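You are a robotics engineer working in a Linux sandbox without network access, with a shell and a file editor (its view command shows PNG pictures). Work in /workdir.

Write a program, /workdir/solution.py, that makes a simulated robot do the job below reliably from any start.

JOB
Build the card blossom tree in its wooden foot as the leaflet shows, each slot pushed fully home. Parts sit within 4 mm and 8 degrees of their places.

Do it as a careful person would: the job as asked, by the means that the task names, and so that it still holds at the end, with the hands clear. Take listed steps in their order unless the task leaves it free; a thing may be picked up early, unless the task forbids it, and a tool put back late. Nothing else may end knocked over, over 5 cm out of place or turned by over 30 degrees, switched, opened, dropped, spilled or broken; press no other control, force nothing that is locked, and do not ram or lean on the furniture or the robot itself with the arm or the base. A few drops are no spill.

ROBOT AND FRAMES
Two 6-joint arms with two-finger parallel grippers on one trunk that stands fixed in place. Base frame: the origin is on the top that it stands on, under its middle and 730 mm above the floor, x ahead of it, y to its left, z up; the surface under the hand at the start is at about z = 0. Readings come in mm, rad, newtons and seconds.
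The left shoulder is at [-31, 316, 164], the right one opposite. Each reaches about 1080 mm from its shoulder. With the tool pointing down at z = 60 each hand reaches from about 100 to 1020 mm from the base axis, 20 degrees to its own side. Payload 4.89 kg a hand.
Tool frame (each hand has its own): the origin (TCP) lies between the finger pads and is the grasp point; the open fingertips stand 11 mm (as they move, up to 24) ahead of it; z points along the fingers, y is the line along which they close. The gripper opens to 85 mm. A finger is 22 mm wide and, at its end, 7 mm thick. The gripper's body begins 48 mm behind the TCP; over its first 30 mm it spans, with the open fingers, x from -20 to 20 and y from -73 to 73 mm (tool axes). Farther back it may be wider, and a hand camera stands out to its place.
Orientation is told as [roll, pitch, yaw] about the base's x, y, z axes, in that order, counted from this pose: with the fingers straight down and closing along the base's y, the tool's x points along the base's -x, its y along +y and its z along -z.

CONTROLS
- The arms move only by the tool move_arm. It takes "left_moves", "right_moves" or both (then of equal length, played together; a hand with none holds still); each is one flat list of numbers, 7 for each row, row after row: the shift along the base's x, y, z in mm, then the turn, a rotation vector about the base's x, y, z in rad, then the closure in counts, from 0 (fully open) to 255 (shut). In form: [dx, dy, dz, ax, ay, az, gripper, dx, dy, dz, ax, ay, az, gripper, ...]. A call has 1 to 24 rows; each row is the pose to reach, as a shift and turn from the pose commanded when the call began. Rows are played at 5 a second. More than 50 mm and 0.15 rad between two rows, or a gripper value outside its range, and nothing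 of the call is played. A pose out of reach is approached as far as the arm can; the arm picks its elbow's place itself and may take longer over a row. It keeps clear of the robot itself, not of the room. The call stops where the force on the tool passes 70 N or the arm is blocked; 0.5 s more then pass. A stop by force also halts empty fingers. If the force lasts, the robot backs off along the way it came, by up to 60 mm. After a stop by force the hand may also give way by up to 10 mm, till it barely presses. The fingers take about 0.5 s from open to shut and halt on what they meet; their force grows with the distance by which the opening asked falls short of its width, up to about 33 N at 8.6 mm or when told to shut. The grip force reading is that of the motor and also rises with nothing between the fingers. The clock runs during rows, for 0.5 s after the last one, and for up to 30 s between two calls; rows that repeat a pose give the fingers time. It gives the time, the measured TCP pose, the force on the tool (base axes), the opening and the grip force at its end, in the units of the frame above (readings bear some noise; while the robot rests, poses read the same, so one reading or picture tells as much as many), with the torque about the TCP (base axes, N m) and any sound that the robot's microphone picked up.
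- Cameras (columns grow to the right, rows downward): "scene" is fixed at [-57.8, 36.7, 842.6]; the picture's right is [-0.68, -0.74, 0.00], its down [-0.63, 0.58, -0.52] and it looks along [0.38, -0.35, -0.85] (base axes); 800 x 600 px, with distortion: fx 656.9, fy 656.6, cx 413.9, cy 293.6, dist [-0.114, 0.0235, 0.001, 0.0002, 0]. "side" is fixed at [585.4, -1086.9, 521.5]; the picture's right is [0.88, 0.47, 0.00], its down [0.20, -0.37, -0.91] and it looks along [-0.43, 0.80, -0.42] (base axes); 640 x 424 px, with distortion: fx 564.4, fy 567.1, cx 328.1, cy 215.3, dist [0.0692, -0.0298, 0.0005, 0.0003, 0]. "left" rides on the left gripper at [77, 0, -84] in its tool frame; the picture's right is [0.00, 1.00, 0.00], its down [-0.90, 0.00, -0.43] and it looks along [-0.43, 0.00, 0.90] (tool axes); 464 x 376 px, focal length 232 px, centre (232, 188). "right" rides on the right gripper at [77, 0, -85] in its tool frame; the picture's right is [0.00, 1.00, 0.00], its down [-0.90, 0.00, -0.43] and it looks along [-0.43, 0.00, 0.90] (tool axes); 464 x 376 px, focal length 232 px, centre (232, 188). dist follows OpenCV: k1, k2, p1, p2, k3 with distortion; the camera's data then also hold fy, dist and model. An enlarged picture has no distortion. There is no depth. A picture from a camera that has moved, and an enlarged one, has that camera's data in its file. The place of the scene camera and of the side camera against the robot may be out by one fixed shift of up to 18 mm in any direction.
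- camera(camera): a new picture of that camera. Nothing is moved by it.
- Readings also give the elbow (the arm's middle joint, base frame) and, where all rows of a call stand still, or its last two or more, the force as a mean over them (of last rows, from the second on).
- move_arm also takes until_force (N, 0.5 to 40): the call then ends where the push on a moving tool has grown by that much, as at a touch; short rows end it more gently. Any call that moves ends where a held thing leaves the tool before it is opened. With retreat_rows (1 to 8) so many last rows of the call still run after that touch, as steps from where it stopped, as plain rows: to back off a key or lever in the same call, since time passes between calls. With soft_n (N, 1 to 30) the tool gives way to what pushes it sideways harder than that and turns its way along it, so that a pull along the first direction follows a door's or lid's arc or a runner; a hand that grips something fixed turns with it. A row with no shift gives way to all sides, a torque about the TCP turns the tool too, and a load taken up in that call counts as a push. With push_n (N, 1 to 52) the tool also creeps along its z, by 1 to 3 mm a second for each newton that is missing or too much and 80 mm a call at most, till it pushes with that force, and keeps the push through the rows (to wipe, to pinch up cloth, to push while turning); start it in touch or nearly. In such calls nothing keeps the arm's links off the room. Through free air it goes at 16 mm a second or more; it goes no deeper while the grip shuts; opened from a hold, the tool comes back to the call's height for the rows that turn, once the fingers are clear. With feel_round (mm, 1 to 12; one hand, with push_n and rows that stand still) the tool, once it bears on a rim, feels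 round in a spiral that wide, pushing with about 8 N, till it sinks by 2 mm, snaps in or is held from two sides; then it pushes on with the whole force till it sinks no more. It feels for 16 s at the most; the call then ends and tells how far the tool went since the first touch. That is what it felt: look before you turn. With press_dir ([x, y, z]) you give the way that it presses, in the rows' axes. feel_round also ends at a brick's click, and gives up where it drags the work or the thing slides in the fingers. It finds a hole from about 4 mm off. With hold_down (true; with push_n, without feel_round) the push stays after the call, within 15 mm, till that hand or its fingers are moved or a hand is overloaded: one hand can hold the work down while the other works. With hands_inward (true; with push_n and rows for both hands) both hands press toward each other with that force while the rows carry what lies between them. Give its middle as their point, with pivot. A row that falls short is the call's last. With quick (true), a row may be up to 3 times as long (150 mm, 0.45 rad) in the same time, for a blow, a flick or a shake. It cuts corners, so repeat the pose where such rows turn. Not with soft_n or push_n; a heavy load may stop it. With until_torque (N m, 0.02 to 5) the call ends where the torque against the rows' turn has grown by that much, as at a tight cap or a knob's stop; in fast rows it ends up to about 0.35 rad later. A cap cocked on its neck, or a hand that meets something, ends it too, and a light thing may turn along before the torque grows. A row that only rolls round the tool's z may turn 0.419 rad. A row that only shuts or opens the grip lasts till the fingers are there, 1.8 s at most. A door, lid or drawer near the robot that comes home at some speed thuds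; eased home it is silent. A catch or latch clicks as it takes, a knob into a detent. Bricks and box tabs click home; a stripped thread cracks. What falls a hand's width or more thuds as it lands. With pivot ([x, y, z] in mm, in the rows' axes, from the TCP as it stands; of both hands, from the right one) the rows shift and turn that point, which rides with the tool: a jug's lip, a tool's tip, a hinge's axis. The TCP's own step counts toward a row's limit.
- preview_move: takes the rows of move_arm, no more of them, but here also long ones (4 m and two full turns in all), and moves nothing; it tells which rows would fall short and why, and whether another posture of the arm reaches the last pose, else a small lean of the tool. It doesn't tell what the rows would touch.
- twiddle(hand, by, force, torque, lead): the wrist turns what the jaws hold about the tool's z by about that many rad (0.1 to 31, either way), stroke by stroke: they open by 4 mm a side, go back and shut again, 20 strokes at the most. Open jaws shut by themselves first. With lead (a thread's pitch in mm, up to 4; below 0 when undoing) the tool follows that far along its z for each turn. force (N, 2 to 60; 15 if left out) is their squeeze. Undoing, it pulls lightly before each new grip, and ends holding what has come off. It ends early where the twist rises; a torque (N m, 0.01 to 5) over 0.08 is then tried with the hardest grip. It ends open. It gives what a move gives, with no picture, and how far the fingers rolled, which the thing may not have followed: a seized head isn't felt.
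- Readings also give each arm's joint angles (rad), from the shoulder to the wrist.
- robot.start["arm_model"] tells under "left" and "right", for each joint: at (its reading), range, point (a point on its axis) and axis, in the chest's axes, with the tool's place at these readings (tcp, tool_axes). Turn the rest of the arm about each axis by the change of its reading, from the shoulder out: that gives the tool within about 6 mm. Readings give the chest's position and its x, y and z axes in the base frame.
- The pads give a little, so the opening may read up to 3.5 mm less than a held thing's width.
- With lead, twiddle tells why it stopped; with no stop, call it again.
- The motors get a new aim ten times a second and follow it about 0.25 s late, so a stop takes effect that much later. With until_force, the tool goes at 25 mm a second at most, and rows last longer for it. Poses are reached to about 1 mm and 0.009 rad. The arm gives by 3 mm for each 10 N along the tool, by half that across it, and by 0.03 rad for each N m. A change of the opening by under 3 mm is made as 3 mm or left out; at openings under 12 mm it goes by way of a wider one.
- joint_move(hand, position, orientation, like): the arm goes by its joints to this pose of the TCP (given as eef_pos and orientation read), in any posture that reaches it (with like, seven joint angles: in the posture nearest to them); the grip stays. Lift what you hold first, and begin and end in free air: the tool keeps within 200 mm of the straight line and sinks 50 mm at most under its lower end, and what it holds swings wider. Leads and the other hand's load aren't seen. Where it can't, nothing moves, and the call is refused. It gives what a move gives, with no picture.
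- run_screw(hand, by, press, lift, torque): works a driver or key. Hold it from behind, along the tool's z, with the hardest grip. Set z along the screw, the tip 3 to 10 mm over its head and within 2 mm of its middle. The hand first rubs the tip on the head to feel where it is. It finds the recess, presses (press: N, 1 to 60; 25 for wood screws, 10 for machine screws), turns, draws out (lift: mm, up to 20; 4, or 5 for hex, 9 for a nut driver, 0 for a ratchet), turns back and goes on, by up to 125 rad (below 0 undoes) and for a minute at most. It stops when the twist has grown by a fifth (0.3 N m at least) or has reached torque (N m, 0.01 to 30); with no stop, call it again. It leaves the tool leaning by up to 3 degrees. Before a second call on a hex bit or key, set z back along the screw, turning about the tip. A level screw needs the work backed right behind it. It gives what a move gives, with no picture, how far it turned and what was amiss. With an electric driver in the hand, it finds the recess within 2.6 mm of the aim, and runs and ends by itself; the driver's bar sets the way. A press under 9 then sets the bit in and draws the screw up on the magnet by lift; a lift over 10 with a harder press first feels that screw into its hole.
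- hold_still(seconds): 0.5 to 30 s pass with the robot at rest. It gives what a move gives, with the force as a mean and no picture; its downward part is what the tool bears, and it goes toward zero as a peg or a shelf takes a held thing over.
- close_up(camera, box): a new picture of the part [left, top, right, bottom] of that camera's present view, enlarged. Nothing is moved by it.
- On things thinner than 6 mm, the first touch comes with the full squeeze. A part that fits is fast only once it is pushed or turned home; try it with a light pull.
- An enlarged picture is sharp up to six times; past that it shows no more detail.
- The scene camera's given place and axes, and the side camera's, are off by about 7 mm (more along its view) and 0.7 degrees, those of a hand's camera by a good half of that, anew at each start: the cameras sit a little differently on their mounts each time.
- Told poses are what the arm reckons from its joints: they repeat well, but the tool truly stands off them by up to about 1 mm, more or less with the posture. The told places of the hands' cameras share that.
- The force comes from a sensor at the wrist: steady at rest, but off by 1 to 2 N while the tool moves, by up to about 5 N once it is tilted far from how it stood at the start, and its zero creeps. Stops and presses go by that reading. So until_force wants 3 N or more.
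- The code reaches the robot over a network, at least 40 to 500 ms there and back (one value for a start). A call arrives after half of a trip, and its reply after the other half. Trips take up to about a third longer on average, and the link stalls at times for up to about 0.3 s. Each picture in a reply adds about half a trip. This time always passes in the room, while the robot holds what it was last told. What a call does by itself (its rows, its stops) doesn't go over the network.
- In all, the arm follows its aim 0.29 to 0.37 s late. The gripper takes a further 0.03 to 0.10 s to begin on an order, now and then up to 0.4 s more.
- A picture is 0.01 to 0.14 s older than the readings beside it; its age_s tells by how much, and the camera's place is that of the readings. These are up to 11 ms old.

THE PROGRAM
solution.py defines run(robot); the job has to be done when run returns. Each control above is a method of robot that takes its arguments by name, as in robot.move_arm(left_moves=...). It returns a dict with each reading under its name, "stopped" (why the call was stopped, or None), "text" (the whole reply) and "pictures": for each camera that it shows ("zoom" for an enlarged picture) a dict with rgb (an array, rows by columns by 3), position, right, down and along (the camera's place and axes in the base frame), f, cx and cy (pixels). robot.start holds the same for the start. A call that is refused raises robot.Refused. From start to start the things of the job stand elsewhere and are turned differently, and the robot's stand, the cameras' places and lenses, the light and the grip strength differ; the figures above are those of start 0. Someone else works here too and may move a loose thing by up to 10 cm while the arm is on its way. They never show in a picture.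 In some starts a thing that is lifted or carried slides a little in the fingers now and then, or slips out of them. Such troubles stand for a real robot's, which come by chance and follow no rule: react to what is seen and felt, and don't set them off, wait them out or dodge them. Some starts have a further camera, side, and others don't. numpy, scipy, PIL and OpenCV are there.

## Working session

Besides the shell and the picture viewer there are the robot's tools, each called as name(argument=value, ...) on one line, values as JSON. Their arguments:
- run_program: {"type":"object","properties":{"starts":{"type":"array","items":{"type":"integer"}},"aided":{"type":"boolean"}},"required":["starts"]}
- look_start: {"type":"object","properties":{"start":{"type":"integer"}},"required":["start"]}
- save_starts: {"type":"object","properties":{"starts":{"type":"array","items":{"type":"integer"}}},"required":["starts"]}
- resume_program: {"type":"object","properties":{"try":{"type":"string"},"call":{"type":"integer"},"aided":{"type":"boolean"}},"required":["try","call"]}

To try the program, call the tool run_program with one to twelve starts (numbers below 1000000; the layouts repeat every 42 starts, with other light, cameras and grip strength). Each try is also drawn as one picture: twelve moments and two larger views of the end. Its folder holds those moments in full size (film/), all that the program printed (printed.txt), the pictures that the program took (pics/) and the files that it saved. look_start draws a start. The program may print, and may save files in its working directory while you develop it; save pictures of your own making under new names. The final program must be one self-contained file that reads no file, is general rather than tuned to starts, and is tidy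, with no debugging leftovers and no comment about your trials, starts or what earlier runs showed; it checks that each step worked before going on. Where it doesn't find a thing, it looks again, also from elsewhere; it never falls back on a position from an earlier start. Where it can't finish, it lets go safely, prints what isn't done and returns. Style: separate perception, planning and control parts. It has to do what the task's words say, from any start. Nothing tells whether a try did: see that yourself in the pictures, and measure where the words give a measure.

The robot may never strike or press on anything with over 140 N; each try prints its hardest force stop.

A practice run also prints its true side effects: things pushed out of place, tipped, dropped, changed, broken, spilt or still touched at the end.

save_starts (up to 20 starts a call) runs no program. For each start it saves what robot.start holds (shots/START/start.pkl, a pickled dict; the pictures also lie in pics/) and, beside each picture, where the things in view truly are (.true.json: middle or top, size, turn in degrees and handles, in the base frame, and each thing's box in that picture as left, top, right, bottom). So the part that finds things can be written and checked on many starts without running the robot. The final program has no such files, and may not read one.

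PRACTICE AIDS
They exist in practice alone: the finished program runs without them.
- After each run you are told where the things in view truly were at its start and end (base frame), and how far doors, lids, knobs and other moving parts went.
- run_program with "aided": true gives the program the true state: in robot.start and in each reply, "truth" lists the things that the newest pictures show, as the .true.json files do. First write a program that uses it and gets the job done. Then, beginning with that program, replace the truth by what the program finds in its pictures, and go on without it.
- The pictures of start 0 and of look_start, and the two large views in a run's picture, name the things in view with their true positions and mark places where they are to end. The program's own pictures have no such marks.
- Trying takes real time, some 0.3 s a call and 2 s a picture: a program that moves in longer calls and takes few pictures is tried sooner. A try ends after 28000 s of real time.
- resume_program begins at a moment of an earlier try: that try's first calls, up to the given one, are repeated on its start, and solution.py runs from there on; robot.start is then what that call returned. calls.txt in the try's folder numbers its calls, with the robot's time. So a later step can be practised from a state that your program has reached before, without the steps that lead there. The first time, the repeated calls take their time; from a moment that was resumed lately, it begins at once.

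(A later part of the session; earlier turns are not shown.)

```bash
cd /workdir; wc -l dev/src/*.py; ls dev
```

```text
   99 dev/src/10_geometry.py
  180 dev/src/20_kit.py
  144 dev/src/30_robot.py
  169 dev/src/40_scene.py
  249 dev/src/50_edges.py
  117 dev/src/60_paths.py
  389 dev/src/65_job_plan.py
   86 dev/src/70_control.py
  209 dev/src/80_job.py
 1642 total
build.sh
common.py
feas.py
lib0.py
mock.py
mont.py
moves.py
outline.py
src
stub_aided.py
t_cal.py
t_find.py
t_head.py
t_hover.py
t_kin.py
t_leaf.py
t_mask.py
t_plan.py
t_shape.py
topview.py
util.py
vis.py
x_prev.py
x_prev_an.py
x_prev_an2.py
x_prev_an3.py
x_prev_an4.py
x_prev_an5.py
x_prev_chk.py
x_settle.py
```

```bash
cd /workdir; cat dev/src/10_geometry.py dev/src/20_kit.py dev/src/30_robot.py
```

```text
"""Builds the card blossom tree with two arms.

The parts are found with the hand cameras, every motion is checked against a model of
the robot and the table, and every step is verified before the next one begins.
Lengths are in mm and angles in rad; poses are 4 x 4 matrices in the base frame.
"""
import functools
import itertools
from dataclasses import astuple, dataclass, replace

import cv2
import numpy as np
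from scipy.sparse.csgraph import dijkstra
from scipy.spatial.transform import Rotation

HANDS = ("left", "right")
OTHER = {"left": "right", "right": "left"}
UP = np.array([0.0, 0.0, 1.0])


class Trouble(Exception):
    """A step did not work out as planned."""


# ======================================================================================
# Geometry
# ======================================================================================

def pose(position=(0, 0, 0), turn=(0, 0, 0)):
    """Pose from a position and a rotation vector."""
    result = np.eye(4)
    result[:3, :3] = Rotation.from_rotvec(turn).as_matrix()
    result[:3, 3] = position
    return result


def level_pose(x, y, yaw, z=0.0):
    return pose((x, y, z), (0, 0, yaw))


def inverse(frame):
    result = np.eye(4)
    result[:3, :3] = frame[:3, :3].T
    result[:3, 3] = -frame[:3, :3].T @ frame[:3, 3]
    return result


def apply(frame, points):
    return np.asarray(points, float) @ frame[:3, :3].T + frame[:3, 3]


def shifted(frame, shifts):
    """A pose moved along the base's axes; several shifts give several poses."""
    result = np.tile(frame, np.shape(shifts)[:-1] + (1, 1))
    result[..., :3, 3] += shifts
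    return result


def yaw_of(frame):
    return np.arctan2(frame[1, 0], frame[0, 0])


def turn_between(a, b):
    """Rotation vector about the base's axes that takes pose a to pose b."""
    return Rotation.from_matrix(b[:3, :3] @ a[:3, :3].T).as_rotvec()


def gap(a, b):
    """Distance and angle between two poses."""
    return np.linalg.norm(a[:3, 3] - b[:3, 3]), np.linalg.norm(turn_between(a, b))


def blend(a, b, share):
    result = pose(a[:3, 3] + share * (b[:3, 3] - a[:3, 3]), share * turn_between(a, b))
    result[:3, :3] = result[:3, :3] @ a[:3, :3]
    return result


def wrap(angle, period=2 * np.pi):
    return (angle + period / 2) % period - period / 2


def unit(vectors):
    return vectors / np.maximum(np.linalg.norm(vectors, axis=-1, keepdims=True), 1e-9)


def sample_outline(corners, step, trim=0.0):
    """Points along a counter-clockwise polygon, and their outward normals."""
    points, normals = [], []
    for a, b in zip(corners, np.roll(corners, -1, axis=0)):
        length = np.linalg.norm(b - a)
        if length < 2 * trim + 0.5:
            continue
        along = (b - a) / length
        count = max(1, round((length - 2 * trim) / step))
        for offset in trim + (np.arange(count) + 0.5) / count * (length - 2 * trim):
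            points.append(a + offset * along)
            normals.append((along[1], -along[0]))
    return np.array(points), np.array(normals)


# ======================================================================================
# The kit
# ======================================================================================

CARDS = ("short", "tall")
RACKS = {"rack5": 5, "rack4": 4}
CARD_THICKNESS = 3.0
SLOT_WIDTH = 3.5
DISC_RADIUS = 25.0
DISC_SLOT_DEPTH = 13.0
TIP_SLOT_DEPTH = 12.0
FOOT_SLOT_FLOOR = 12.0
STAND_SLOT_FLOOR = 10.0
STAND_OFFSETS = (-35.3, 35.3)
RACK_PITCH = 38.0
RACK_DISC_HEIGHT = 35.0


@dataclass(frozen=True)
class Edges:
    """Points on the edges of a shape: their direction, and the normals of the two faces that meet there.

    A crease shows whenever one of its faces does; other edges show only against the background.
    """
    points: np.ndarray
    tangents: np.ndarray
    faces: np.ndarray
    creases: np.ndarray

    @classmethod
    def joined(cls, parts):
        return cls(*(np.concatenate(column) for column in zip(*(astuple(part) for part in parts))))

    @classmethod
    def line(cls, a, b, faces, step, crease=True):
        a, b = np.array(a, float), np.array(b, float)
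        count = max(1, round(np.linalg.norm(b - a) / step))
        return cls(a + np.outer((np.arange(count) + 0.5) / count, b - a), np.tile(unit(b - a), (count, 1)),
                   np.tile(np.array(faces, float), (count, 1, 1)), np.full(count, crease))


class Prism:
    """A counter-clockwise outline in the x-z plane of its frame, extruded along y."""

    BORDER = 80

    def __init__(self, outline, thickness=CARD_THICKNESS, step=4.0, marks=()):
        self.outline = np.array(outline, float)
        low, high = self.outline.min(0), self.outline.max(0)
        self.centre = np.insert(low + high, 1, 0) / 2
        self.half = np.insert(high - low, 1, thickness) / 2
        self.radius = np.hypot(np.linalg.norm(self.outline - self.centre[::2], axis=1).max(), thickness / 2)
        self.footprint = np.array([(1, -1, 0), (1, 1, 0), (-1, 1, 0), (-1, -1, 0)]) * self.half
        self.origin = np.floor(low) - self.BORDER
        size = np.ceil(high - low).astype(int) + 2 * self.BORDER
        inside = np.zeros(size[::-1], np.uint8)
        cv2.fillPoly(inside, [np.round((self.outline - self.origin) * 16).astype(np.int32)], 1, shift=4)
        self.field = (cv2.distanceTransform(1 - inside, cv2.DIST_L2, 5)
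                      - np.maximum(cv2.distanceTransform(inside, cv2.DIST_L2, 5) - 1, 0))
        self.edges = Edges.joined([*self.edge_lines(step), *marks])

    def edge_lines(self, step):
        corners, side = np.insert(self.outline, 1, 0, axis=1), np.array([0, self.half[1], 0])
        following = np.roll(corners, -1, axis=0)
        rims = np.cross(unit(side), unit(following - corners))
        for a, b, rim, last_rim in zip(corners, following, rims, np.roll(rims, 1, axis=0)):
            yield Edges.line(a - side, a + side, (last_rim, rim), step, crease=self.half[1] > CARD_THICKNESS)
            for face in (side, -side):
                yield Edges.line(a + face, b + face, (unit(face), rim), step)

    def outline_distance(self, flat_points):
        """Signed distance from the outline, below zero inside."""
        cells = np.round(flat_points - self.origin).astype(int)
        inner = np.clip(cells, 0, np.array(self.field.shape[::-1]) - 1)
        return self.field[inner[..., 1], inner[..., 0]] + np.abs(cells - inner).max(-1)

    def distance(self, points):
        flat = self.outline_distance(points[..., ::2])
        across = np.abs(points[..., 1]) - self.half[1]
        return np.hypot(np.maximum(flat, 0), np.maximum(across, 0)) + np.minimum(np.maximum(flat, across), 0)

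    def hides(self, eye, points, margin):
        """Which points the shape, grown by a margin, hides from an eye."""
        rays = eye - points
        rays = np.where(np.abs(rays) < 1e-6, 1e-6, rays)
        walls = (self.centre + np.outer((-1, 1), self.half + margin)[:, None] - points) / rays
        enter, leave = np.maximum(walls.min(0).max(1), 0), np.minimum(walls.max(0).min(1), 1)
        hidden = enter < leave
        shares = np.linspace(enter[hidden], leave[hidden], 16)[..., None]
        hidden[hidden] = self.outline_distance((points[hidden] + shares * rays[hidden])[..., ::2]).min(0) < margin
        return hidden

    def spheres(self):
        """Small spheres (x, y, z, radius) along the outline, for a card or disc that is carried."""
        flat, _ = sample_outline(self.outline, 14.0, trim=2.0)
        return np.c_[flat[:, 0], np.zeros(len(flat)), flat[:, 1], np.full(len(flat), 2.0)]


def block(length, width, height, slots):
    """A wooden block that stands on the origin, with slots in its top, each given by its two ends."""
    marks = []
    for a, b in np.array(slots, float):
        a, b = np.r_[a, height], np.r_[b, height]
        across = SLOT_WIDTH / 2 * np.cross(UP, unit(b - a))
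        marks += [Edges.line(a + side, b + side, (UP, UP), 4.0) for side in (across, -across)]
    outline = [(-length / 2, 0), (length / 2, 0), (length / 2, height), (-length / 2, height)]
    return Prism(outline, width, 6.0, marks)


def rack_offsets(rack):
    return (np.arange(RACKS[rack]) - (RACKS[rack] - 1) / 2) * RACK_PITCH


def mirrored(half):
    return half + [(-x, z) for x, z in reversed(half)]


def tip_notch(x, top):
    """A chamfered slot in a top edge, passed from right to left."""
    floor = top - TIP_SLOT_DEPTH
    return [(x + 3.5, top), (x + 1.7, top - 4), (x + 1.7, floor),
            (x - 1.7, floor), (x - 1.7, top - 4), (x - 3.5, top)]


def disc_outline():
    mouth = np.arcsin(3.5 / DISC_RADIUS)
    rim = [(DISC_RADIUS * np.sin(a), -DISC_RADIUS * np.cos(a)) for a in np.linspace(mouth, np.pi - 0.06, 24)]
    return mirrored([(1.7, DISC_SLOT_DEPTH - DISC_RADIUS), (1.7, 4 - DISC_RADIUS)] + rim)


BRANCHES = ([(33.5, 0), (35, 3), (35, 22), (22, 40), (19, 58), (58, 71.5), (100, 88.5), (118, 105), (118, 125)]
            + tip_notch(105, 125)
            + [(92, 125), (89, 111), (55, 94), (20, 84.5), (20, 97.5), (50, 118.5), (68, 141), (68, 165)]
            + tip_notch(55, 165) + [(42, 165), (40, 143.5), (16, 124.5)])
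SHAPES = {
    "short": Prism(mirrored(BRANCHES + [(15, 130), (3.5, 130), (1.7, 126), (1.7, 65.3)])),
    "tall": Prism(mirrored([(1.7, 65.3), (1.7, 4), (3.5, 0)] + BRANCHES + [(13, 150), (13, 205)]
                           + tip_notch(0, 205)[:3])),
    "disc": Prism(disc_outline()),
    "foot": block(120, 120, 32, [(4 * end, 35 * end) for end in np.array([(1, 0), (0, 1), (-1, 0), (0, -1)])]),
    "stand": block(90, 106, 30, [((-35, y), (35, y)) for y in STAND_OFFSETS]),
    "rack5": block(65, 188, 24, [((-22, y), (22, y)) for y in rack_offsets("rack5")]),
    "rack4": block(65, 150, 24, [((-22, y), (22, y)) for y in rack_offsets("rack4")]),
    "leaflet": Prism([(-97, 0), (97, 0), (56, 265)], thickness=420, step=15.0),
}


@dataclass(frozen=True)
class Tip:
    """A slotted branch tip: its card, its place on that card and the colour that it takes."""
    card: str
    x: float
    top: float
    colour: str

    def seat(self):
        """Pose of the seated disc in the card's frame."""
        height = self.top - TIP_SLOT_DEPTH + DISC_RADIUS - DISC_SLOT_DEPTH
        return level_pose(self.x, 0, np.pi / 2, height)


TIPS = ([Tip(card, x, 125, "pink") for card in CARDS for x in (105, -105)]
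        + [Tip(card, x, 165, "white") for card in CARDS for x in (55, -55)]
        + [Tip("tall", 0, 205, "yellow")])


def rack_seat(rack, index):
    """Pose of a disc in the frame of its rack."""
    return pose((0, rack_offsets(rack)[index], RACK_DISC_HEIGHT))


def stand_seat(index):
    return pose((0, STAND_OFFSETS[index], STAND_SLOT_FLOOR))


def foot_seat(quarter):
    """Pose of a card in the foot's frame, for each of the four ways to put it in."""
    return level_pose(0, 0, quarter * np.pi / 2, FOOT_SLOT_FLOOR)


# ======================================================================================
# Model of the robot
# ======================================================================================

ARM_BASE = np.array([60.0, -420.0, 0.0])
SHOULDER_HEIGHT, UPPER_ARM, FOREARM = 164.0, 425.0, 392.0
WRIST_SIDEWAYS, WRIST_FORWARD, TOOL_LENGTH = 134.0, 100.0, 242.0
JOINT_LOW = np.array([-2.9, -1.55, 0.22, -1.05, 0.35, -2.88])
JOINT_HIGH = np.array([2.9, 1.85, 2.78, 4.65, 2.79, 2.88])
LEAST_WRIST_REACH = 75.0
FINGERTIP = 24.0
TOOL_DOWN = np.diag([-1.0, 1.0, -1.0, 1.0])
CAMERA_MOUNT = np.array([[0, -0.902, -0.4317, 77], [1, 0, 0, 0], [0, -0.4317, 0.902, -84.5], [0, 0, 0, 1]])
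CAMERA_FOCAL, CAMERA_SIZE = 232.0, np.array([464, 376])
REST = np.array([2.1, -0.3, 0.9, 0.6, np.pi / 2, 0.0])
MIRROR = {"right": np.array([1.0, 1.0, 1.0]), "left": np.array([1.0, -1.0, 1.0])}


def arm_points(joints):
    """Joint centres and axes of the right arm; the left arm is its mirror image."""
    q = np.atleast_2d(joints).T[:, :, None]
    zero = np.zeros_like(q[0])
    ahead = np.concatenate([np.cos(q[0]), np.sin(q[0]), zero], axis=1)
    side = np.concatenate([-np.sin(q[0]), np.cos(q[0]), zero], axis=1)

    def leaning(angle):
        return np.sin(angle) * ahead + np.cos(angle) * UP

    pitch = q[1] + q[2] - q[3]
    shoulder = ARM_BASE + SHOULDER_HEIGHT * UP + 0 * ahead
    elbow = shoulder + UPPER_ARM * leaning(q[1])
    wrist = elbow + FOREARM * leaning(q[1] + q[2])
    forward = leaning(pitch + np.pi / 2)
    tool_z = np.cos(q[4]) * side - np.sin(q[4]) * leaning(pitch)
    tool_x = -np.cos(q[5]) * forward - np.sin(q[5]) * np.cross(tool_z, forward)
    return shoulder, elbow, wrist, side, forward, tool_x, tool_z


def forward_kinematics(hand, joints):
    """Tool poses (n, 4, 4) for joint angles (n, 6)."""
    _, _, wrist, side, forward, tool_x, tool_z = arm_points(joints)
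    tool = np.tile(np.eye(4), (len(wrist), 1, 1))
    tool[:, :3, 0] = tool_x * MIRROR[hand]
    tool[:, :3, 2] = tool_z * MIRROR[hand]
    tool[:, :3, 1] = np.cross(tool[:, :3, 2], tool[:, :3, 0])
    tool[:, :3, 3] = (wrist + WRIST_SIDEWAYS * side + WRIST_FORWARD * forward + TOOL_LENGTH * tool_z) * MIRROR[hand]
    return tool


def inverse_kinematics(hand, tools):
    """Joint angles (n, 6) in the posture that the arms start in, and which poses are in reach."""
    tools = np.reshape(tools, (-1, 4, 4))
    tool_x, tool_z, tcp = (tools[:, :3, column] * MIRROR[hand] for column in (0, 2, 3))
    centre = tcp - TOOL_LENGTH * tool_z - ARM_BASE - SHOULDER_HEIGHT * UP
    distance = np.maximum(np.hypot(centre[:, 0], centre[:, 1]), WRIST_SIDEWAYS)
    heading = wrap(np.arctan2(centre[:, 1], centre[:, 0]) - np.arcsin(WRIST_SIDEWAYS / distance))
    ahead = np.c_[np.cos(heading), np.sin(heading), 0 * heading]
    side = np.cross(UP, ahead)
    forward = unit(np.cross(tool_z, side))
    pitch = np.arctan2(-forward[:, 2], (forward * ahead).sum(1))
    wrist = centre - WRIST_FORWARD * forward
    reach, height = (wrist * ahead).sum(1), wrist[:, 2]
    bend = np.arccos(np.clip((reach ** 2 + height ** 2 - UPPER_ARM ** 2 - FOREARM ** 2)
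                             / (2 * UPPER_ARM * FOREARM), -1, 1))
    lean = np.arctan2(reach, height) - np.arctan2(FOREARM * np.sin(bend), UPPER_ARM + FOREARM * np.cos(bend))
    joints = np.c_[heading, lean, bend, wrap(lean + bend - pitch - 1.8) + 1.8,
                   np.arccos(np.clip((tool_z * side).sum(1), -1, 1)),
                   np.arctan2(-(tool_x * np.cross(tool_z, forward)).sum(1), -(tool_x * forward).sum(1))]
    return joints, well_posed(joints)


def well_posed(joints):
    """Which joint angles lie within their ranges and clear of singular postures."""
    lean, bend, wrist = joints[:, 1], joints[:, 2], joints[:, 3]
    reach = (UPPER_ARM * np.sin(lean) + FOREARM * np.sin(lean + bend)
             + WRIST_FORWARD * np.cos(lean + bend - wrist))
    return ((joints >= JOINT_LOW) & (joints <= JOINT_HIGH)).all(1) & (reach >= LEAST_WRIST_REACH)


def sphere_chain(start, end, radius, count):
    """Spheres (..., count, 4) that cover a capsule."""
    start, end = np.asarray(start, float), np.asarray(end, float)
    centres = start[..., None, :] + np.linspace(0, 1, count)[:, None] * (end - start)[..., None, :]
    return np.concatenate([centres, np.full(centres.shape[:-1] + (1,), float(radius))], axis=-1)


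def link_spheres(hand, joints):
    """Spheres (n, m, 4) around an arm, from the shoulder to the flange."""
    shoulder, elbow, wrist, side, forward, _, tool_z = arm_points(joints)
    knee = wrist + WRIST_SIDEWAYS * side
    neck = knee + WRIST_FORWARD * forward
    spheres = np.concatenate([
        sphere_chain(shoulder + 38 * side, shoulder + 158 * side, 62, 4),
        sphere_chain(shoulder + 138 * side, elbow + 138 * side, 54, 12),
        sphere_chain(elbow + 27 * side, elbow + 147 * side, 60, 4),
        sphere_chain(elbow + 7 * side, wrist + 7 * side, 44, 12),
        sphere_chain(wrist - 6 * side, knee, 43, 5),
        sphere_chain(knee - 20 * forward, neck, 43, 4),
        sphere_chain(neck - 20 * tool_z, neck + 85 * tool_z, 43, 4)], axis=1)
    spheres[..., :3] *= MIRROR[hand]
    return spheres


UPPER_LINKS, LOWER_LINKS, NECK_LINKS = slice(0, 16), slice(16, None), slice(37, None)


def hand_spheres(opening):
    """Spheres (x, y, z, radius) around the gripper and its camera, in the tool frame."""
    share, half = opening / 85, opening / 2
    back = -13 * share ** 2
    finger = [(x, half + 6, z + back, 6.5) for x in (-5, 5) for z in (18, 8, -2, -12)]
    finger += [(0, half + 11, 6 + back, 6), (0, half + 12, -24 + back, 13),
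               (0, 18, -66, 19), (0, 30, -92, 22), (-40, 9, -94, 21), (-40, 9, -114, 21)]
    finger += list(sphere_chain((0, half + 25, -26 + back), (0, 54.5 + 8 * share, -70 - 12 * share), 13, 5))
    body = [(0, 0, -105, 38), (0, 0, -130, 40), (82, 0, -101, 23), (52, 0, -116, 14)]
    return np.array(finger + [(x, -y, z, r) for x, y, z, r in finger] + body, float)


def fixed_spheres(hand):
    """Spheres around an arm's pedestal."""
    spheres = np.concatenate([sphere_chain(ARM_BASE, ARM_BASE + 20 * UP, 76, 2),
                              sphere_chain(ARM_BASE + 60 * UP, ARM_BASE + 183 * UP, 62, 4)])
    spheres[:, :3] *= MIRROR[hand]
    return spheres


def reserved_spheres(hand):
    """Spheres around an arm's pedestal that the robot keeps its grippers out of."""
    spheres = np.concatenate([sphere_chain(ARM_BASE, ARM_BASE + 85 * UP, 102, 3),
                              sphere_chain(ARM_BASE + 150 * UP, ARM_BASE + 183 * UP, 81, 2)])
    spheres[:, :3] *= MIRROR[hand]
    return spheres


RESERVED_SPHERES = np.concatenate([reserved_spheres(hand) for hand in HANDS] + [
    sphere_chain((-30, 0, 200), (-50, 0, 305), 57, 3), sphere_chain((-55, 0, 330), (-69, 0, 398), 46, 3)])
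MAST_SPHERES = np.concatenate([sphere_chain((0, 0, 10), (0, 0, 40), 58, 2),
                               sphere_chain((-75, 0, 105), (0, 0, 90), 42, 3),
                               sphere_chain((15, -15, 103), (67, -15, 103), 17, 4),
                               sphere_chain((15, 15, 103), (67, 15, 103), 17, 4),
                               sphere_chain((-15, 0, 130), (-170, 0, 900), 30, 24),
                               sphere_chain((-170, 0, 940), (-130, 0, 1000), 75, 2)])
```

```bash
cd /workdir; cat dev/src/40_scene.py dev/src/50_edges.py
```

```text
# ======================================================================================
# What the program knows about the table, and how much room that leaves
# ======================================================================================

WALL_X = 700.0
CLUTTER_HEIGHT = 146.0
UNSEEN_HEIGHT = 270.0
FAR = 60.0
OWN_ARM_MARGIN = 29.0
ROOTS = ("foot", "stand", "rack5", "rack4", "leaflet")


@dataclass(frozen=True)
class Thing:
    """A thing on the table, in a hand, or on another thing; seat is its due pose in that one's frame."""
    kind: str
    pose: np.ndarray
    on: str = None
    colour: str = None
    seat: np.ndarray = None

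    @property
    def shape(self):
        return SHAPES[self.kind]


@dataclass(frozen=True)
class ArmState:
    """Joints and opening of an arm; what it holds, and that part's pose in the tool frame."""
    joints: np.ndarray
    opening: float = 85.0
    part: str = None
    hold: np.ndarray = None


def moved_things(things, name, new_pose):
    """The things with one of them at a new pose; all that rests on it goes along."""
    change = new_pose @ inverse(things[name].pose)
    things = {**things, name: replace(things[name], pose=new_pose)}
    for other in [other for other, thing in things.items() if thing.on == name]:
        things = moved_things(things, other, change @ things[other].pose)
    return things


def sphere_gaps(a, b):
    """For each sphere of a (n, m, 4), the gap to the nearest sphere of b ((n,) k, 4)."""
    centres = np.swapaxes(b[..., :3], -1, -2)
    squares = (a[..., :3] ** 2).sum(-1)[..., None] + (centres ** 2).sum(-2)[..., None, :] - 2 * a[..., :3] @ centres
    return (np.sqrt(np.maximum(squares, 0)) - b[..., None, :, 3]).min(-1) - a[..., 3]


def placed_spheres(tools, spheres):
    centres = spheres[:, :3] @ np.swapaxes(tools[:, :3, :3], 1, 2) + tools[:, None, :3, 3]
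    return np.concatenate([centres, np.broadcast_to(spheres[:, 3:], centres.shape[:2] + (1,))], axis=-1)


@dataclass(frozen=True, eq=False)
class Scene:
    """Things by name, the state of both arms, and whether all things on the table have been found.

    Changes give a new scene, so plans can look ahead.
    """
    things: dict
    arms: dict
    known: bool = True

    def with_thing(self, name, thing):
        return replace(self, things={**self.things, name: thing})

    def with_arm(self, hand, **changes):
        return replace(self, arms={**self.arms, hand: replace(self.arms[hand], **changes)})

    def moved(self, name, new_pose):
        return replace(self, things=moved_things(self.things, name, new_pose))

    def without(self, name):
        return replace(self, things={key: thing for key, thing in self.things.items() if key != name})

    def taken(self, hand, name, hold):
        scene = self.with_thing(name, replace(self.things[name], on=hand))
        return scene.with_arm(hand, part=name, hold=hold, opening=CARD_THICKNESS)

    def seated(self, name, on, seat):
        """The scene with a part let go in a seat, which is a pose in the frame of what it rests on."""
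        thing = self.things[name]
        scene = self.with_thing(name, replace(thing, pose=self.things[on].pose @ seat, on=on, seat=seat))
        return scene.with_arm(thing.on, part=None, hold=None) if thing.on in HANDS else scene

    def root(self, name):
        """The thing on the table that carries this one."""
        on = self.things[name].on
        return self.root(on) if on in self.things else name

    def group(self, name):
        """A thing on the table and all that it carries."""
        return [other for other in self.things if self.root(other) == name]

    def tool(self, hand):
        return forward_kinematics(hand, self.arms[hand].joints)[0]

    def pose_of(self, name):
        thing = self.things[name]
        return self.tool(thing.on) @ self.arms[thing.on].hold if thing.on in HANDS else thing.pose

    def arm_spheres(self, hand):
        """Spheres around an arm and its gripper as they stand."""
        arm = self.arms[hand]
        return np.concatenate([link_spheres(hand, arm.joints)[0],
                               placed_spheres(self.tool(hand)[None], hand_spheres(arm.opening))[0]])

    def room_gaps(self, spheres):
        """Gaps to the table, the wall, and the space beside the racks where other things stand."""
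        x, y, z, radius = np.moveaxis(spheres, -1, 0)
        gaps = np.minimum(z, WALL_X - x)
        if not self.known:
            near_base = np.hypot(x - ARM_BASE[0], np.abs(y) + ARM_BASE[1]) < 270
            gaps = np.minimum(gaps, z - np.where(near_base, 0, UNSEEN_HEIGHT))
        racks = [apply(self.things[rack].pose, SHAPES[rack].footprint)[:, 1].max() for rack in RACKS if rack in self.things]
        if racks:
            beside = np.maximum(max(racks) + 15 - y, 300 - x)
            gaps = np.minimum(gaps, np.maximum(beside, z - CLUTTER_HEIGHT))
        behind = np.maximum(np.maximum(470 + 0.6 * z - x, z - 270), -y)
        return np.minimum(gaps, behind) - radius

    def thing_gaps(self, spheres, skip=()):
        gaps = np.full(spheres.shape[:-1], FAR)
        for name, thing in self.things.items():
            if name in skip:
                continue
            frame, shape = self.pose_of(name), thing.shape
            offsets = spheres[..., :3] - apply(frame, shape.centre)
            near = (offsets ** 2).sum(-1) < (shape.radius + spheres[..., 3] + FAR) ** 2
            if near.any():
                local = offsets[near] @ frame[:3, :3] + shape.centre
                gaps[near] = np.minimum(gaps[near], shape.distance(local) - spheres[near][:, 3])
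        return gaps

    def clearances(self, hand, joints, touching=(), alone=False):
        """Smallest gaps of an arm's links, its gripper and its load, for each row of joints.

        The load may touch the things named in touching. With alone, the other arm is
        taken to be out of the way.
        """
        arm, other = self.arms[hand], self.arms[OTHER[hand]]
        joints = np.atleast_2d(joints)
        tools = forward_kinematics(hand, joints)
        links = link_spheres(hand, joints)
        gripper = placed_spheres(tools, hand_spheres(arm.opening))
        skip = {arm.part, other.part} if alone else {arm.part}
        robot = [MAST_SPHERES, fixed_spheres(OTHER[hand])] + ([] if alone else [self.arm_spheres(OTHER[hand])])
        robot = np.concatenate(robot)
        trunk = np.concatenate([np.broadcast_to(fixed_spheres(hand), (len(joints), 6, 4)), links], axis=1)

        def outside(spheres, ignored):
            return np.minimum(np.minimum(self.thing_gaps(spheres, ignored), self.room_gaps(spheres)),
                              sphere_gaps(spheres, robot)).min(1)

        link_gaps = np.min([outside(links, skip), sphere_gaps(links[:, NECK_LINKS], trunk[:, :22]).min(1) + 8,
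                            sphere_gaps(links[:, LOWER_LINKS], RESERVED_SPHERES[-6:]).min(1)], axis=0)
        gripper_gaps = np.min([outside(gripper, skip), sphere_gaps(gripper, RESERVED_SPHERES).min(1),
                               sphere_gaps(gripper, trunk[:, :41]).min(1) - OWN_ARM_MARGIN], axis=0)
        load_gaps = np.full(len(joints), FAR)
        if arm.part:
            outline = self.things[arm.part].shape.spheres()
            load = placed_spheres(tools @ arm.hold, outline)
            load_gaps = np.minimum(outside(load, skip | set(touching)), sphere_gaps(load, trunk[:, :45]).min(1))
        return link_gaps, gripper_gaps, load_gaps


# ======================================================================================
# Perception: matching the edges of known shapes to pictures
# ======================================================================================

COLOUR_AXES = np.array([[1 / 3, 1 / 3, 1 / 3], [1.0, -1.0, 0.0], [0.4, 0.4, -0.8]], np.float32).T
DIRECTIONS = 8
FIRM = 1e-4
CAMERA_SLACK = np.array([0.4, 0.4, 0.4, 0.0015, 0.0015, 0.0015])
MOUNT_ERROR = np.array([4.0, 4.0, 4.0, 0.008, 0.008, 0.008])
ON_TABLE = np.array([30.0, 30.0, FIRM, FIRM, FIRM, 0.3])
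CARD_PLAY = np.array([0.5, 0.3, 0.1, 0.015, 0.002, 0.007])
DISC_PLAY = np.array([0.5, 0.5, 0.2, 0.02, 0.005, 0.01])
EDGE_NOISE = 1.2


class Picture:
    """A picture from a hand's camera, with the robot as it stood then."""

    def __init__(self, data, hand, scene):
        self.hand = hand
        self.told = np.eye(4)
        self.told[:3] = np.c_[data["right"], data["down"], data["along"], data["position"]]
        self.focal, self.centre = data["f"], np.array([data["cx"], data["cy"]]) - 0.5
        self.colours = cv2.GaussianBlur(np.log(data["rgb"].astype(np.float32) + 12) @ COLOUR_AXES, (0, 0), 0.7)
        self.size = np.array(self.colours.shape[1::-1])
        self.slopes = [cv2.Sobel(self.colours, -1, *order, scale=1 / 8) for order in ((1, 0), (0, 1))]
        self.grain = np.median(np.linalg.norm(np.dstack(self.slopes), axis=-1))
        robot = np.concatenate([MAST_SPHERES] + [np.r_[fixed_spheres(arm), scene.arm_spheres(arm)] for arm in HANDS])
        self.robot = robot[np.linalg.norm(robot[:, :3] - self.told[:3, 3], axis=1) > robot[:, 3] + 15]

    def project(self, camera, points, tangents):
        """Pixels of edge points, the edges' directions there in pixels per mm, and the points' depths."""
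        local, along = apply(inverse(camera), points), tangents @ camera[:3, :3]
        depth = np.maximum(local[..., 2:], 1.0)
        flat = local[..., :2] / depth
        return flat * self.focal + self.centre, (along[..., :2] - flat * along[..., 2:]) * self.focal / depth, depth

    def contains(self, pixels, border=3):
        return ((pixels > border) & (pixels < self.size - 1 - border)).all(-1)

    def unhidden(self, camera, things, name, points):
        """Which points of a thing neither the robot nor any thing hides."""
        eye = camera[:3, 3]
        clear = self.contains(self.project(camera, points, points)[0]) & ~spheres_hide(self.robot, eye, points)
        for other, thing in things.items():
            into = inverse(thing.pose)
            margin = -0.7 if other in (name, things[name].on) else 0.3
            clear[clear] = ~thing.shape.hides(apply(into, eye), apply(into, points[clear]), margin)
        return clear

    def visible_edges(self, camera, things, name):
        """Which edge points of a thing should show."""
        thing = things[name]
        edges = thing.shape.edges
        facing = (edges.faces * unit(apply(inverse(thing.pose), camera[:3, 3]) - edges.points)[:, None]).sum(-1)
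        shown = (facing.max(1) > 0.04) & (edges.creases | (facing.min(1) <= 0.04))
        shown[shown] = self.unhidden(camera, things, name, apply(thing.pose, edges.points[shown]))
        return shown

    def edge_offsets(self, pixels, normals, spreads):
        """How far along its normal each expected edge is found, and how sure that is (0 to 1)."""
        reach = int(min(2.5 * spreads.max(), 30)) + 2
        steps = np.arange(-reach, reach + 1)
        tangents = normals @ np.array([[0, 1], [-1, 0]])
        lines = pixels[:, None] + steps[:, None] * normals[:, None]
        taps = [(lines + shift * tangents[:, None]).astype(np.float32) for shift in (-1.5, 0, 1.5)]
        slopes = np.stack([sum(cv2.remap(slope, tap, None, cv2.INTER_LINEAR) for tap in taps) / 3
                           for slope in self.slopes], axis=-1)
        across, along = (np.linalg.norm((slopes * way[:, None, None]).sum(-1), axis=-1) for way in (normals, tangents))
        before, middle, behind = across[:, :-2], across[:, 1:-1], across[:, 2:]
        peaks = (middle > before) & (middle >= behind) & (middle > 1.5 * along[:, 1:-1])
        offsets = steps[1:-1] + peaks * 0.5 * (behind - before) / np.maximum(2 * middle - before - behind, 1e-9)
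        strengths = peaks * middle ** 4 / (middle ** 4 + (2 * self.grain) ** 4)
        masses = strengths * np.exp(-0.5 * (offsets / spreads[:, None]) ** 2)
        total = masses.sum(1)
        return (masses * offsets).sum(1) / np.maximum(total, 1e-9), total / (total + 0.25)

    def directed_edges(self):
        """For each of several directions, a map of the edges that run that way."""
        x, y = self.slopes
        doubled = cv2.GaussianBlur(np.dstack([(y * y - x * x).sum(-1), -2 * (x * y).sum(-1)]), (0, 0), 1.0)
        power = np.linalg.norm(doubled, axis=-1)
        angles = 2 * np.pi * np.arange(DIRECTIONS) / DIRECTIONS
        aligned = np.maximum(unit(doubled) @ np.array([np.cos(angles), np.sin(angles)], np.float32), 0) ** 2
        return aligned * (power / (power + (3 * self.grain) ** 2))[..., None]

    def votes(self, camera, points, tangents, tolerance):
        """For each set of edge points (n, m, 3), how well the picture's edges agree within a tolerance in mm."""
        radius = round(tolerance * self.focal / max(camera[2, 3], 150))
        near = cv2.dilate(self.directed_edges, cv2.getStructuringElement(cv2.MORPH_ELLIPSE, (2 * radius + 1,) * 2))
        near -= near.mean(-1, keepdims=True)
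        pixels, runs, _ = self.project(camera, points, tangents)
        columns, rows = np.moveaxis(np.clip(pixels + 0.5, 0, self.size - 1).astype(int), -1, 0)
        directions = np.round(np.arctan2(runs[..., 1], runs[..., 0]) * DIRECTIONS / np.pi).astype(int) % DIRECTIONS
        return (near[rows, columns, directions] * self.contains(pixels)).mean(-1)


def spheres_hide(spheres, eye, points):
    rays, centres = points - eye, spheres[:, :3] - eye
    lengths = np.linalg.norm(rays, axis=1, keepdims=True)
    ahead = rays / lengths @ centres.T
    nearest = np.clip(ahead, 0, lengths)
    return ((centres ** 2).sum(1) - 2 * nearest * ahead + nearest ** 2 < spheres[:, 3] ** 2).any(1)


def twist_of(frame):
    return np.r_[frame[:3, 3], Rotation.from_matrix(frame[:3, :3]).as_rotvec()]


def twist_rows(frame, points, pulls):
    """How edge offsets change as a frame shifts along its own axes and turns about them."""
    pulls = pulls @ frame[:3, :3]
    return np.c_[pulls, np.cross(apply(inverse(frame), points), pulls)]


def play_of(thing):
    """How far a thing may stand off its due pose, along and about its own axes."""
    return ON_TABLE if thing.on is None else DISC_PLAY if thing.kind == "disc" else CARD_PLAY


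class Fit:
    """Adjusts the poses of things, and the mount of the camera, until their edges lie on those in pictures.

    play tells for each thing to be adjusted how far it may stand off its due pose. Afterwards,
    support tells for each of them the share of its edges that were found, and shown how many
    edge points should have been visible.
    """

    def __init__(self, things, play, pictures, mount, mount_play=np.full(6, FIRM)):
        self.things, self.play, self.pictures = dict(things), play, pictures
        self.first_poses = {name: things[name].pose for name in play}
        self.first_mount = self.mount = mount
        self.mount_play = mount_play
        self.slack = [np.eye(4)] * len(pictures)
        self.support, self.shown = {}, {}

    def camera(self, index):
        return self.pictures[index].told @ self.mount @ self.slack[index]

    def run(self, spreads):
        """Fits from coarse to fine; each spread tells in mm how far off an edge is expected."""
        for spread in spreads:
            shown = [{name: picture.visible_edges(self.camera(index), self.things, name) for name in self.play}
                     for index, picture in enumerate(self.pictures)]
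            for _ in range(3):
                self.improve(shown, spread)
        return self

    def carriers(self, name):
        """A thing and those beneath it, as far as they are being adjusted."""
        return [name] + self.carriers(self.things[name].on) if name in self.play else []

    def deviations(self):
        """How far each thing, each picture's camera and the mount stand off their due poses, and how far they may."""
        offsets = []
        for name in self.play:
            thing = self.things[name]
            due = self.things[thing.on].pose @ thing.seat if thing.on in self.things else self.first_poses[name]
            offsets.append(inverse(due) @ thing.pose)
        offsets += self.slack + [inverse(self.first_mount) @ self.mount]
        allowed = [*self.play.values()] + [CAMERA_SLACK] * len(self.slack) + [self.mount_play]
        return np.concatenate([twist_of(offset) for offset in offsets]), np.concatenate(allowed)

    def measure(self, index, shown, spread):
        """For the edge points in a picture: their things, their offsets, their weights and the rows of the fit."""
        picture, camera, names = self.pictures[index], self.camera(index), list(self.play)
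        owners = np.repeat(np.arange(len(names)), [shown[name].sum() for name in names])
        things = [(self.things[name].pose, self.things[name].shape.edges, shown[name]) for name in names]
        points = np.concatenate([apply(frame, edges.points[chosen]) for frame, edges, chosen in things])
        tangents = np.concatenate([edges.tangents[chosen] @ frame[:3, :3].T for frame, edges, chosen in things])
        pixels, runs, depth = picture.project(camera, points, tangents)
        normals, scales = unit(runs[:, ::-1] * (1, -1)), picture.focal / depth
        offsets, sureness = picture.edge_offsets(pixels, normals, np.maximum(spread * scales[:, 0], 0.8))
        pulls = scales * np.c_[normals, -(normals * (pixels - picture.centre)).sum(1) / picture.focal] @ camera[:3, :3].T
        rows = np.zeros((len(points), len(names) + len(self.pictures) + 1, 6))
        rows[:, -1] = rows[:, len(names) + index] = -twist_rows(camera, points, pulls)
        for number, name in enumerate(names):
            own = owners == number
            for carrier in self.carriers(name):
                rows[own, names.index(carrier)] = twist_rows(self.things[carrier].pose, points[own], pulls[own])
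        return owners, offsets, sureness, np.minimum(np.linalg.norm(runs, axis=1), 1), rows.reshape(len(points), -1)

    def improve(self, shown, spread):
        """One step of weighted least squares."""
        deviations, allowed = self.deviations()
        matrix, vector = np.diag(allowed ** -2.0), -deviations / allowed ** 2
        found, expected = np.zeros((2, len(self.play)))
        for index, chosen in enumerate(shown):
            if any(mask.any() for mask in chosen.values()):
                owners, offsets, sureness, lengths, rows = self.measure(index, chosen, spread)
                weighted = rows.T * (sureness * lengths / EDGE_NOISE ** 2)
                matrix, vector = matrix + weighted @ rows, vector + weighted @ offsets
                found += np.bincount(owners, sureness * lengths, len(found))
                expected += np.bincount(owners, lengths, len(found))
        self.support, self.shown = dict(zip(self.play, found / (expected + 1))), dict(zip(self.play, expected))
        twists = allowed * np.linalg.solve(matrix * np.outer(allowed, allowed), vector * allowed)
        changes = [pose(twist[:3], twist[3:]) for twist in twists.reshape(-1, 6)]
        for name, change in zip(self.play, changes):
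            self.things = moved_things(self.things, name, self.things[name].pose @ change)
        self.slack = [slack @ change for slack, change in zip(self.slack, changes[len(self.play):])]
        self.mount = self.mount @ changes[-1]


def telling_edges(things, names, count=120):
    """Some edge points of these things that show from above, and their directions, in the first one's frame."""
    points, tangents = [], []
    for name in names:
        edges, frame = things[name].shape.edges, inverse(things[names[0]].pose) @ things[name].pose
        placed = apply(frame, edges.points)
        chosen = edges.creases & (placed[:, 2] > 2 * things[names[0]].shape.half[2] - 1)
        chosen |= (name == "leaflet") & (edges.faces[..., 0].min(1) < -0.5)
        points.append(placed[chosen][::1 if name == names[0] else 3])
        tangents.append((edges.tangents[chosen] @ frame[:3, :3].T)[::1 if name == names[0] else 3])
    points, tangents = np.concatenate(points), np.concatenate(tangents)
    kept = np.random.default_rng(0).permutation(len(points))[:count]
    return points[kept].astype(np.float32), tangents[kept].astype(np.float32)


def likely_places(pictures, mount, edges, low, high, count):
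    """The best distinct places (x, y, yaw) between two bounds for a thing with these edges."""
    step = np.array([12.0, 12.0, 0.13])
    places = np.stack(np.meshgrid(*map(np.arange, low, high, step)), axis=-1).reshape(-1, 3)
    neighbours = np.array(list(itertools.product((-1, 0, 1), repeat=3)))
    for level in range(4):
        scores = np.concatenate([place_scores(pictures, mount, edges, batch, 0.6 * step[0] + 1.5)
                                 for batch in np.array_split(places, len(places) // 12000 + 1)])
        best = distinct(places[np.argsort(-scores)], 1.2 * step if level < 3 else (25, 25, 0.4), 300 >> level)
        step = step / 2
        places = (best[:, None] + neighbours * step).reshape(-1, 3)
    return best[:count]


def place_scores(pictures, mount, edges, places, tolerance):
    turns = np.swapaxes(Rotation.from_euler("z", places[:, 2:]).as_matrix(), 1, 2).astype(np.float32)
    points = edges[0] @ turns + (places * (1, 1, 0)).astype(np.float32)[:, None]
    return sum(picture.votes(picture.told @ mount, points, edges[1] @ turns, tolerance) for picture in pictures)


def distinct(places, spacing, count):
    """The first places of a list that do not lie within a spacing of an earlier one."""
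    kept = []
    places = places[:40 * count]
    while len(places) and len(kept) < count:
        kept.append(places[0])
        places = places[(np.abs(places - places[0]) > spacing).any(1)]
    return np.array(kept)
```

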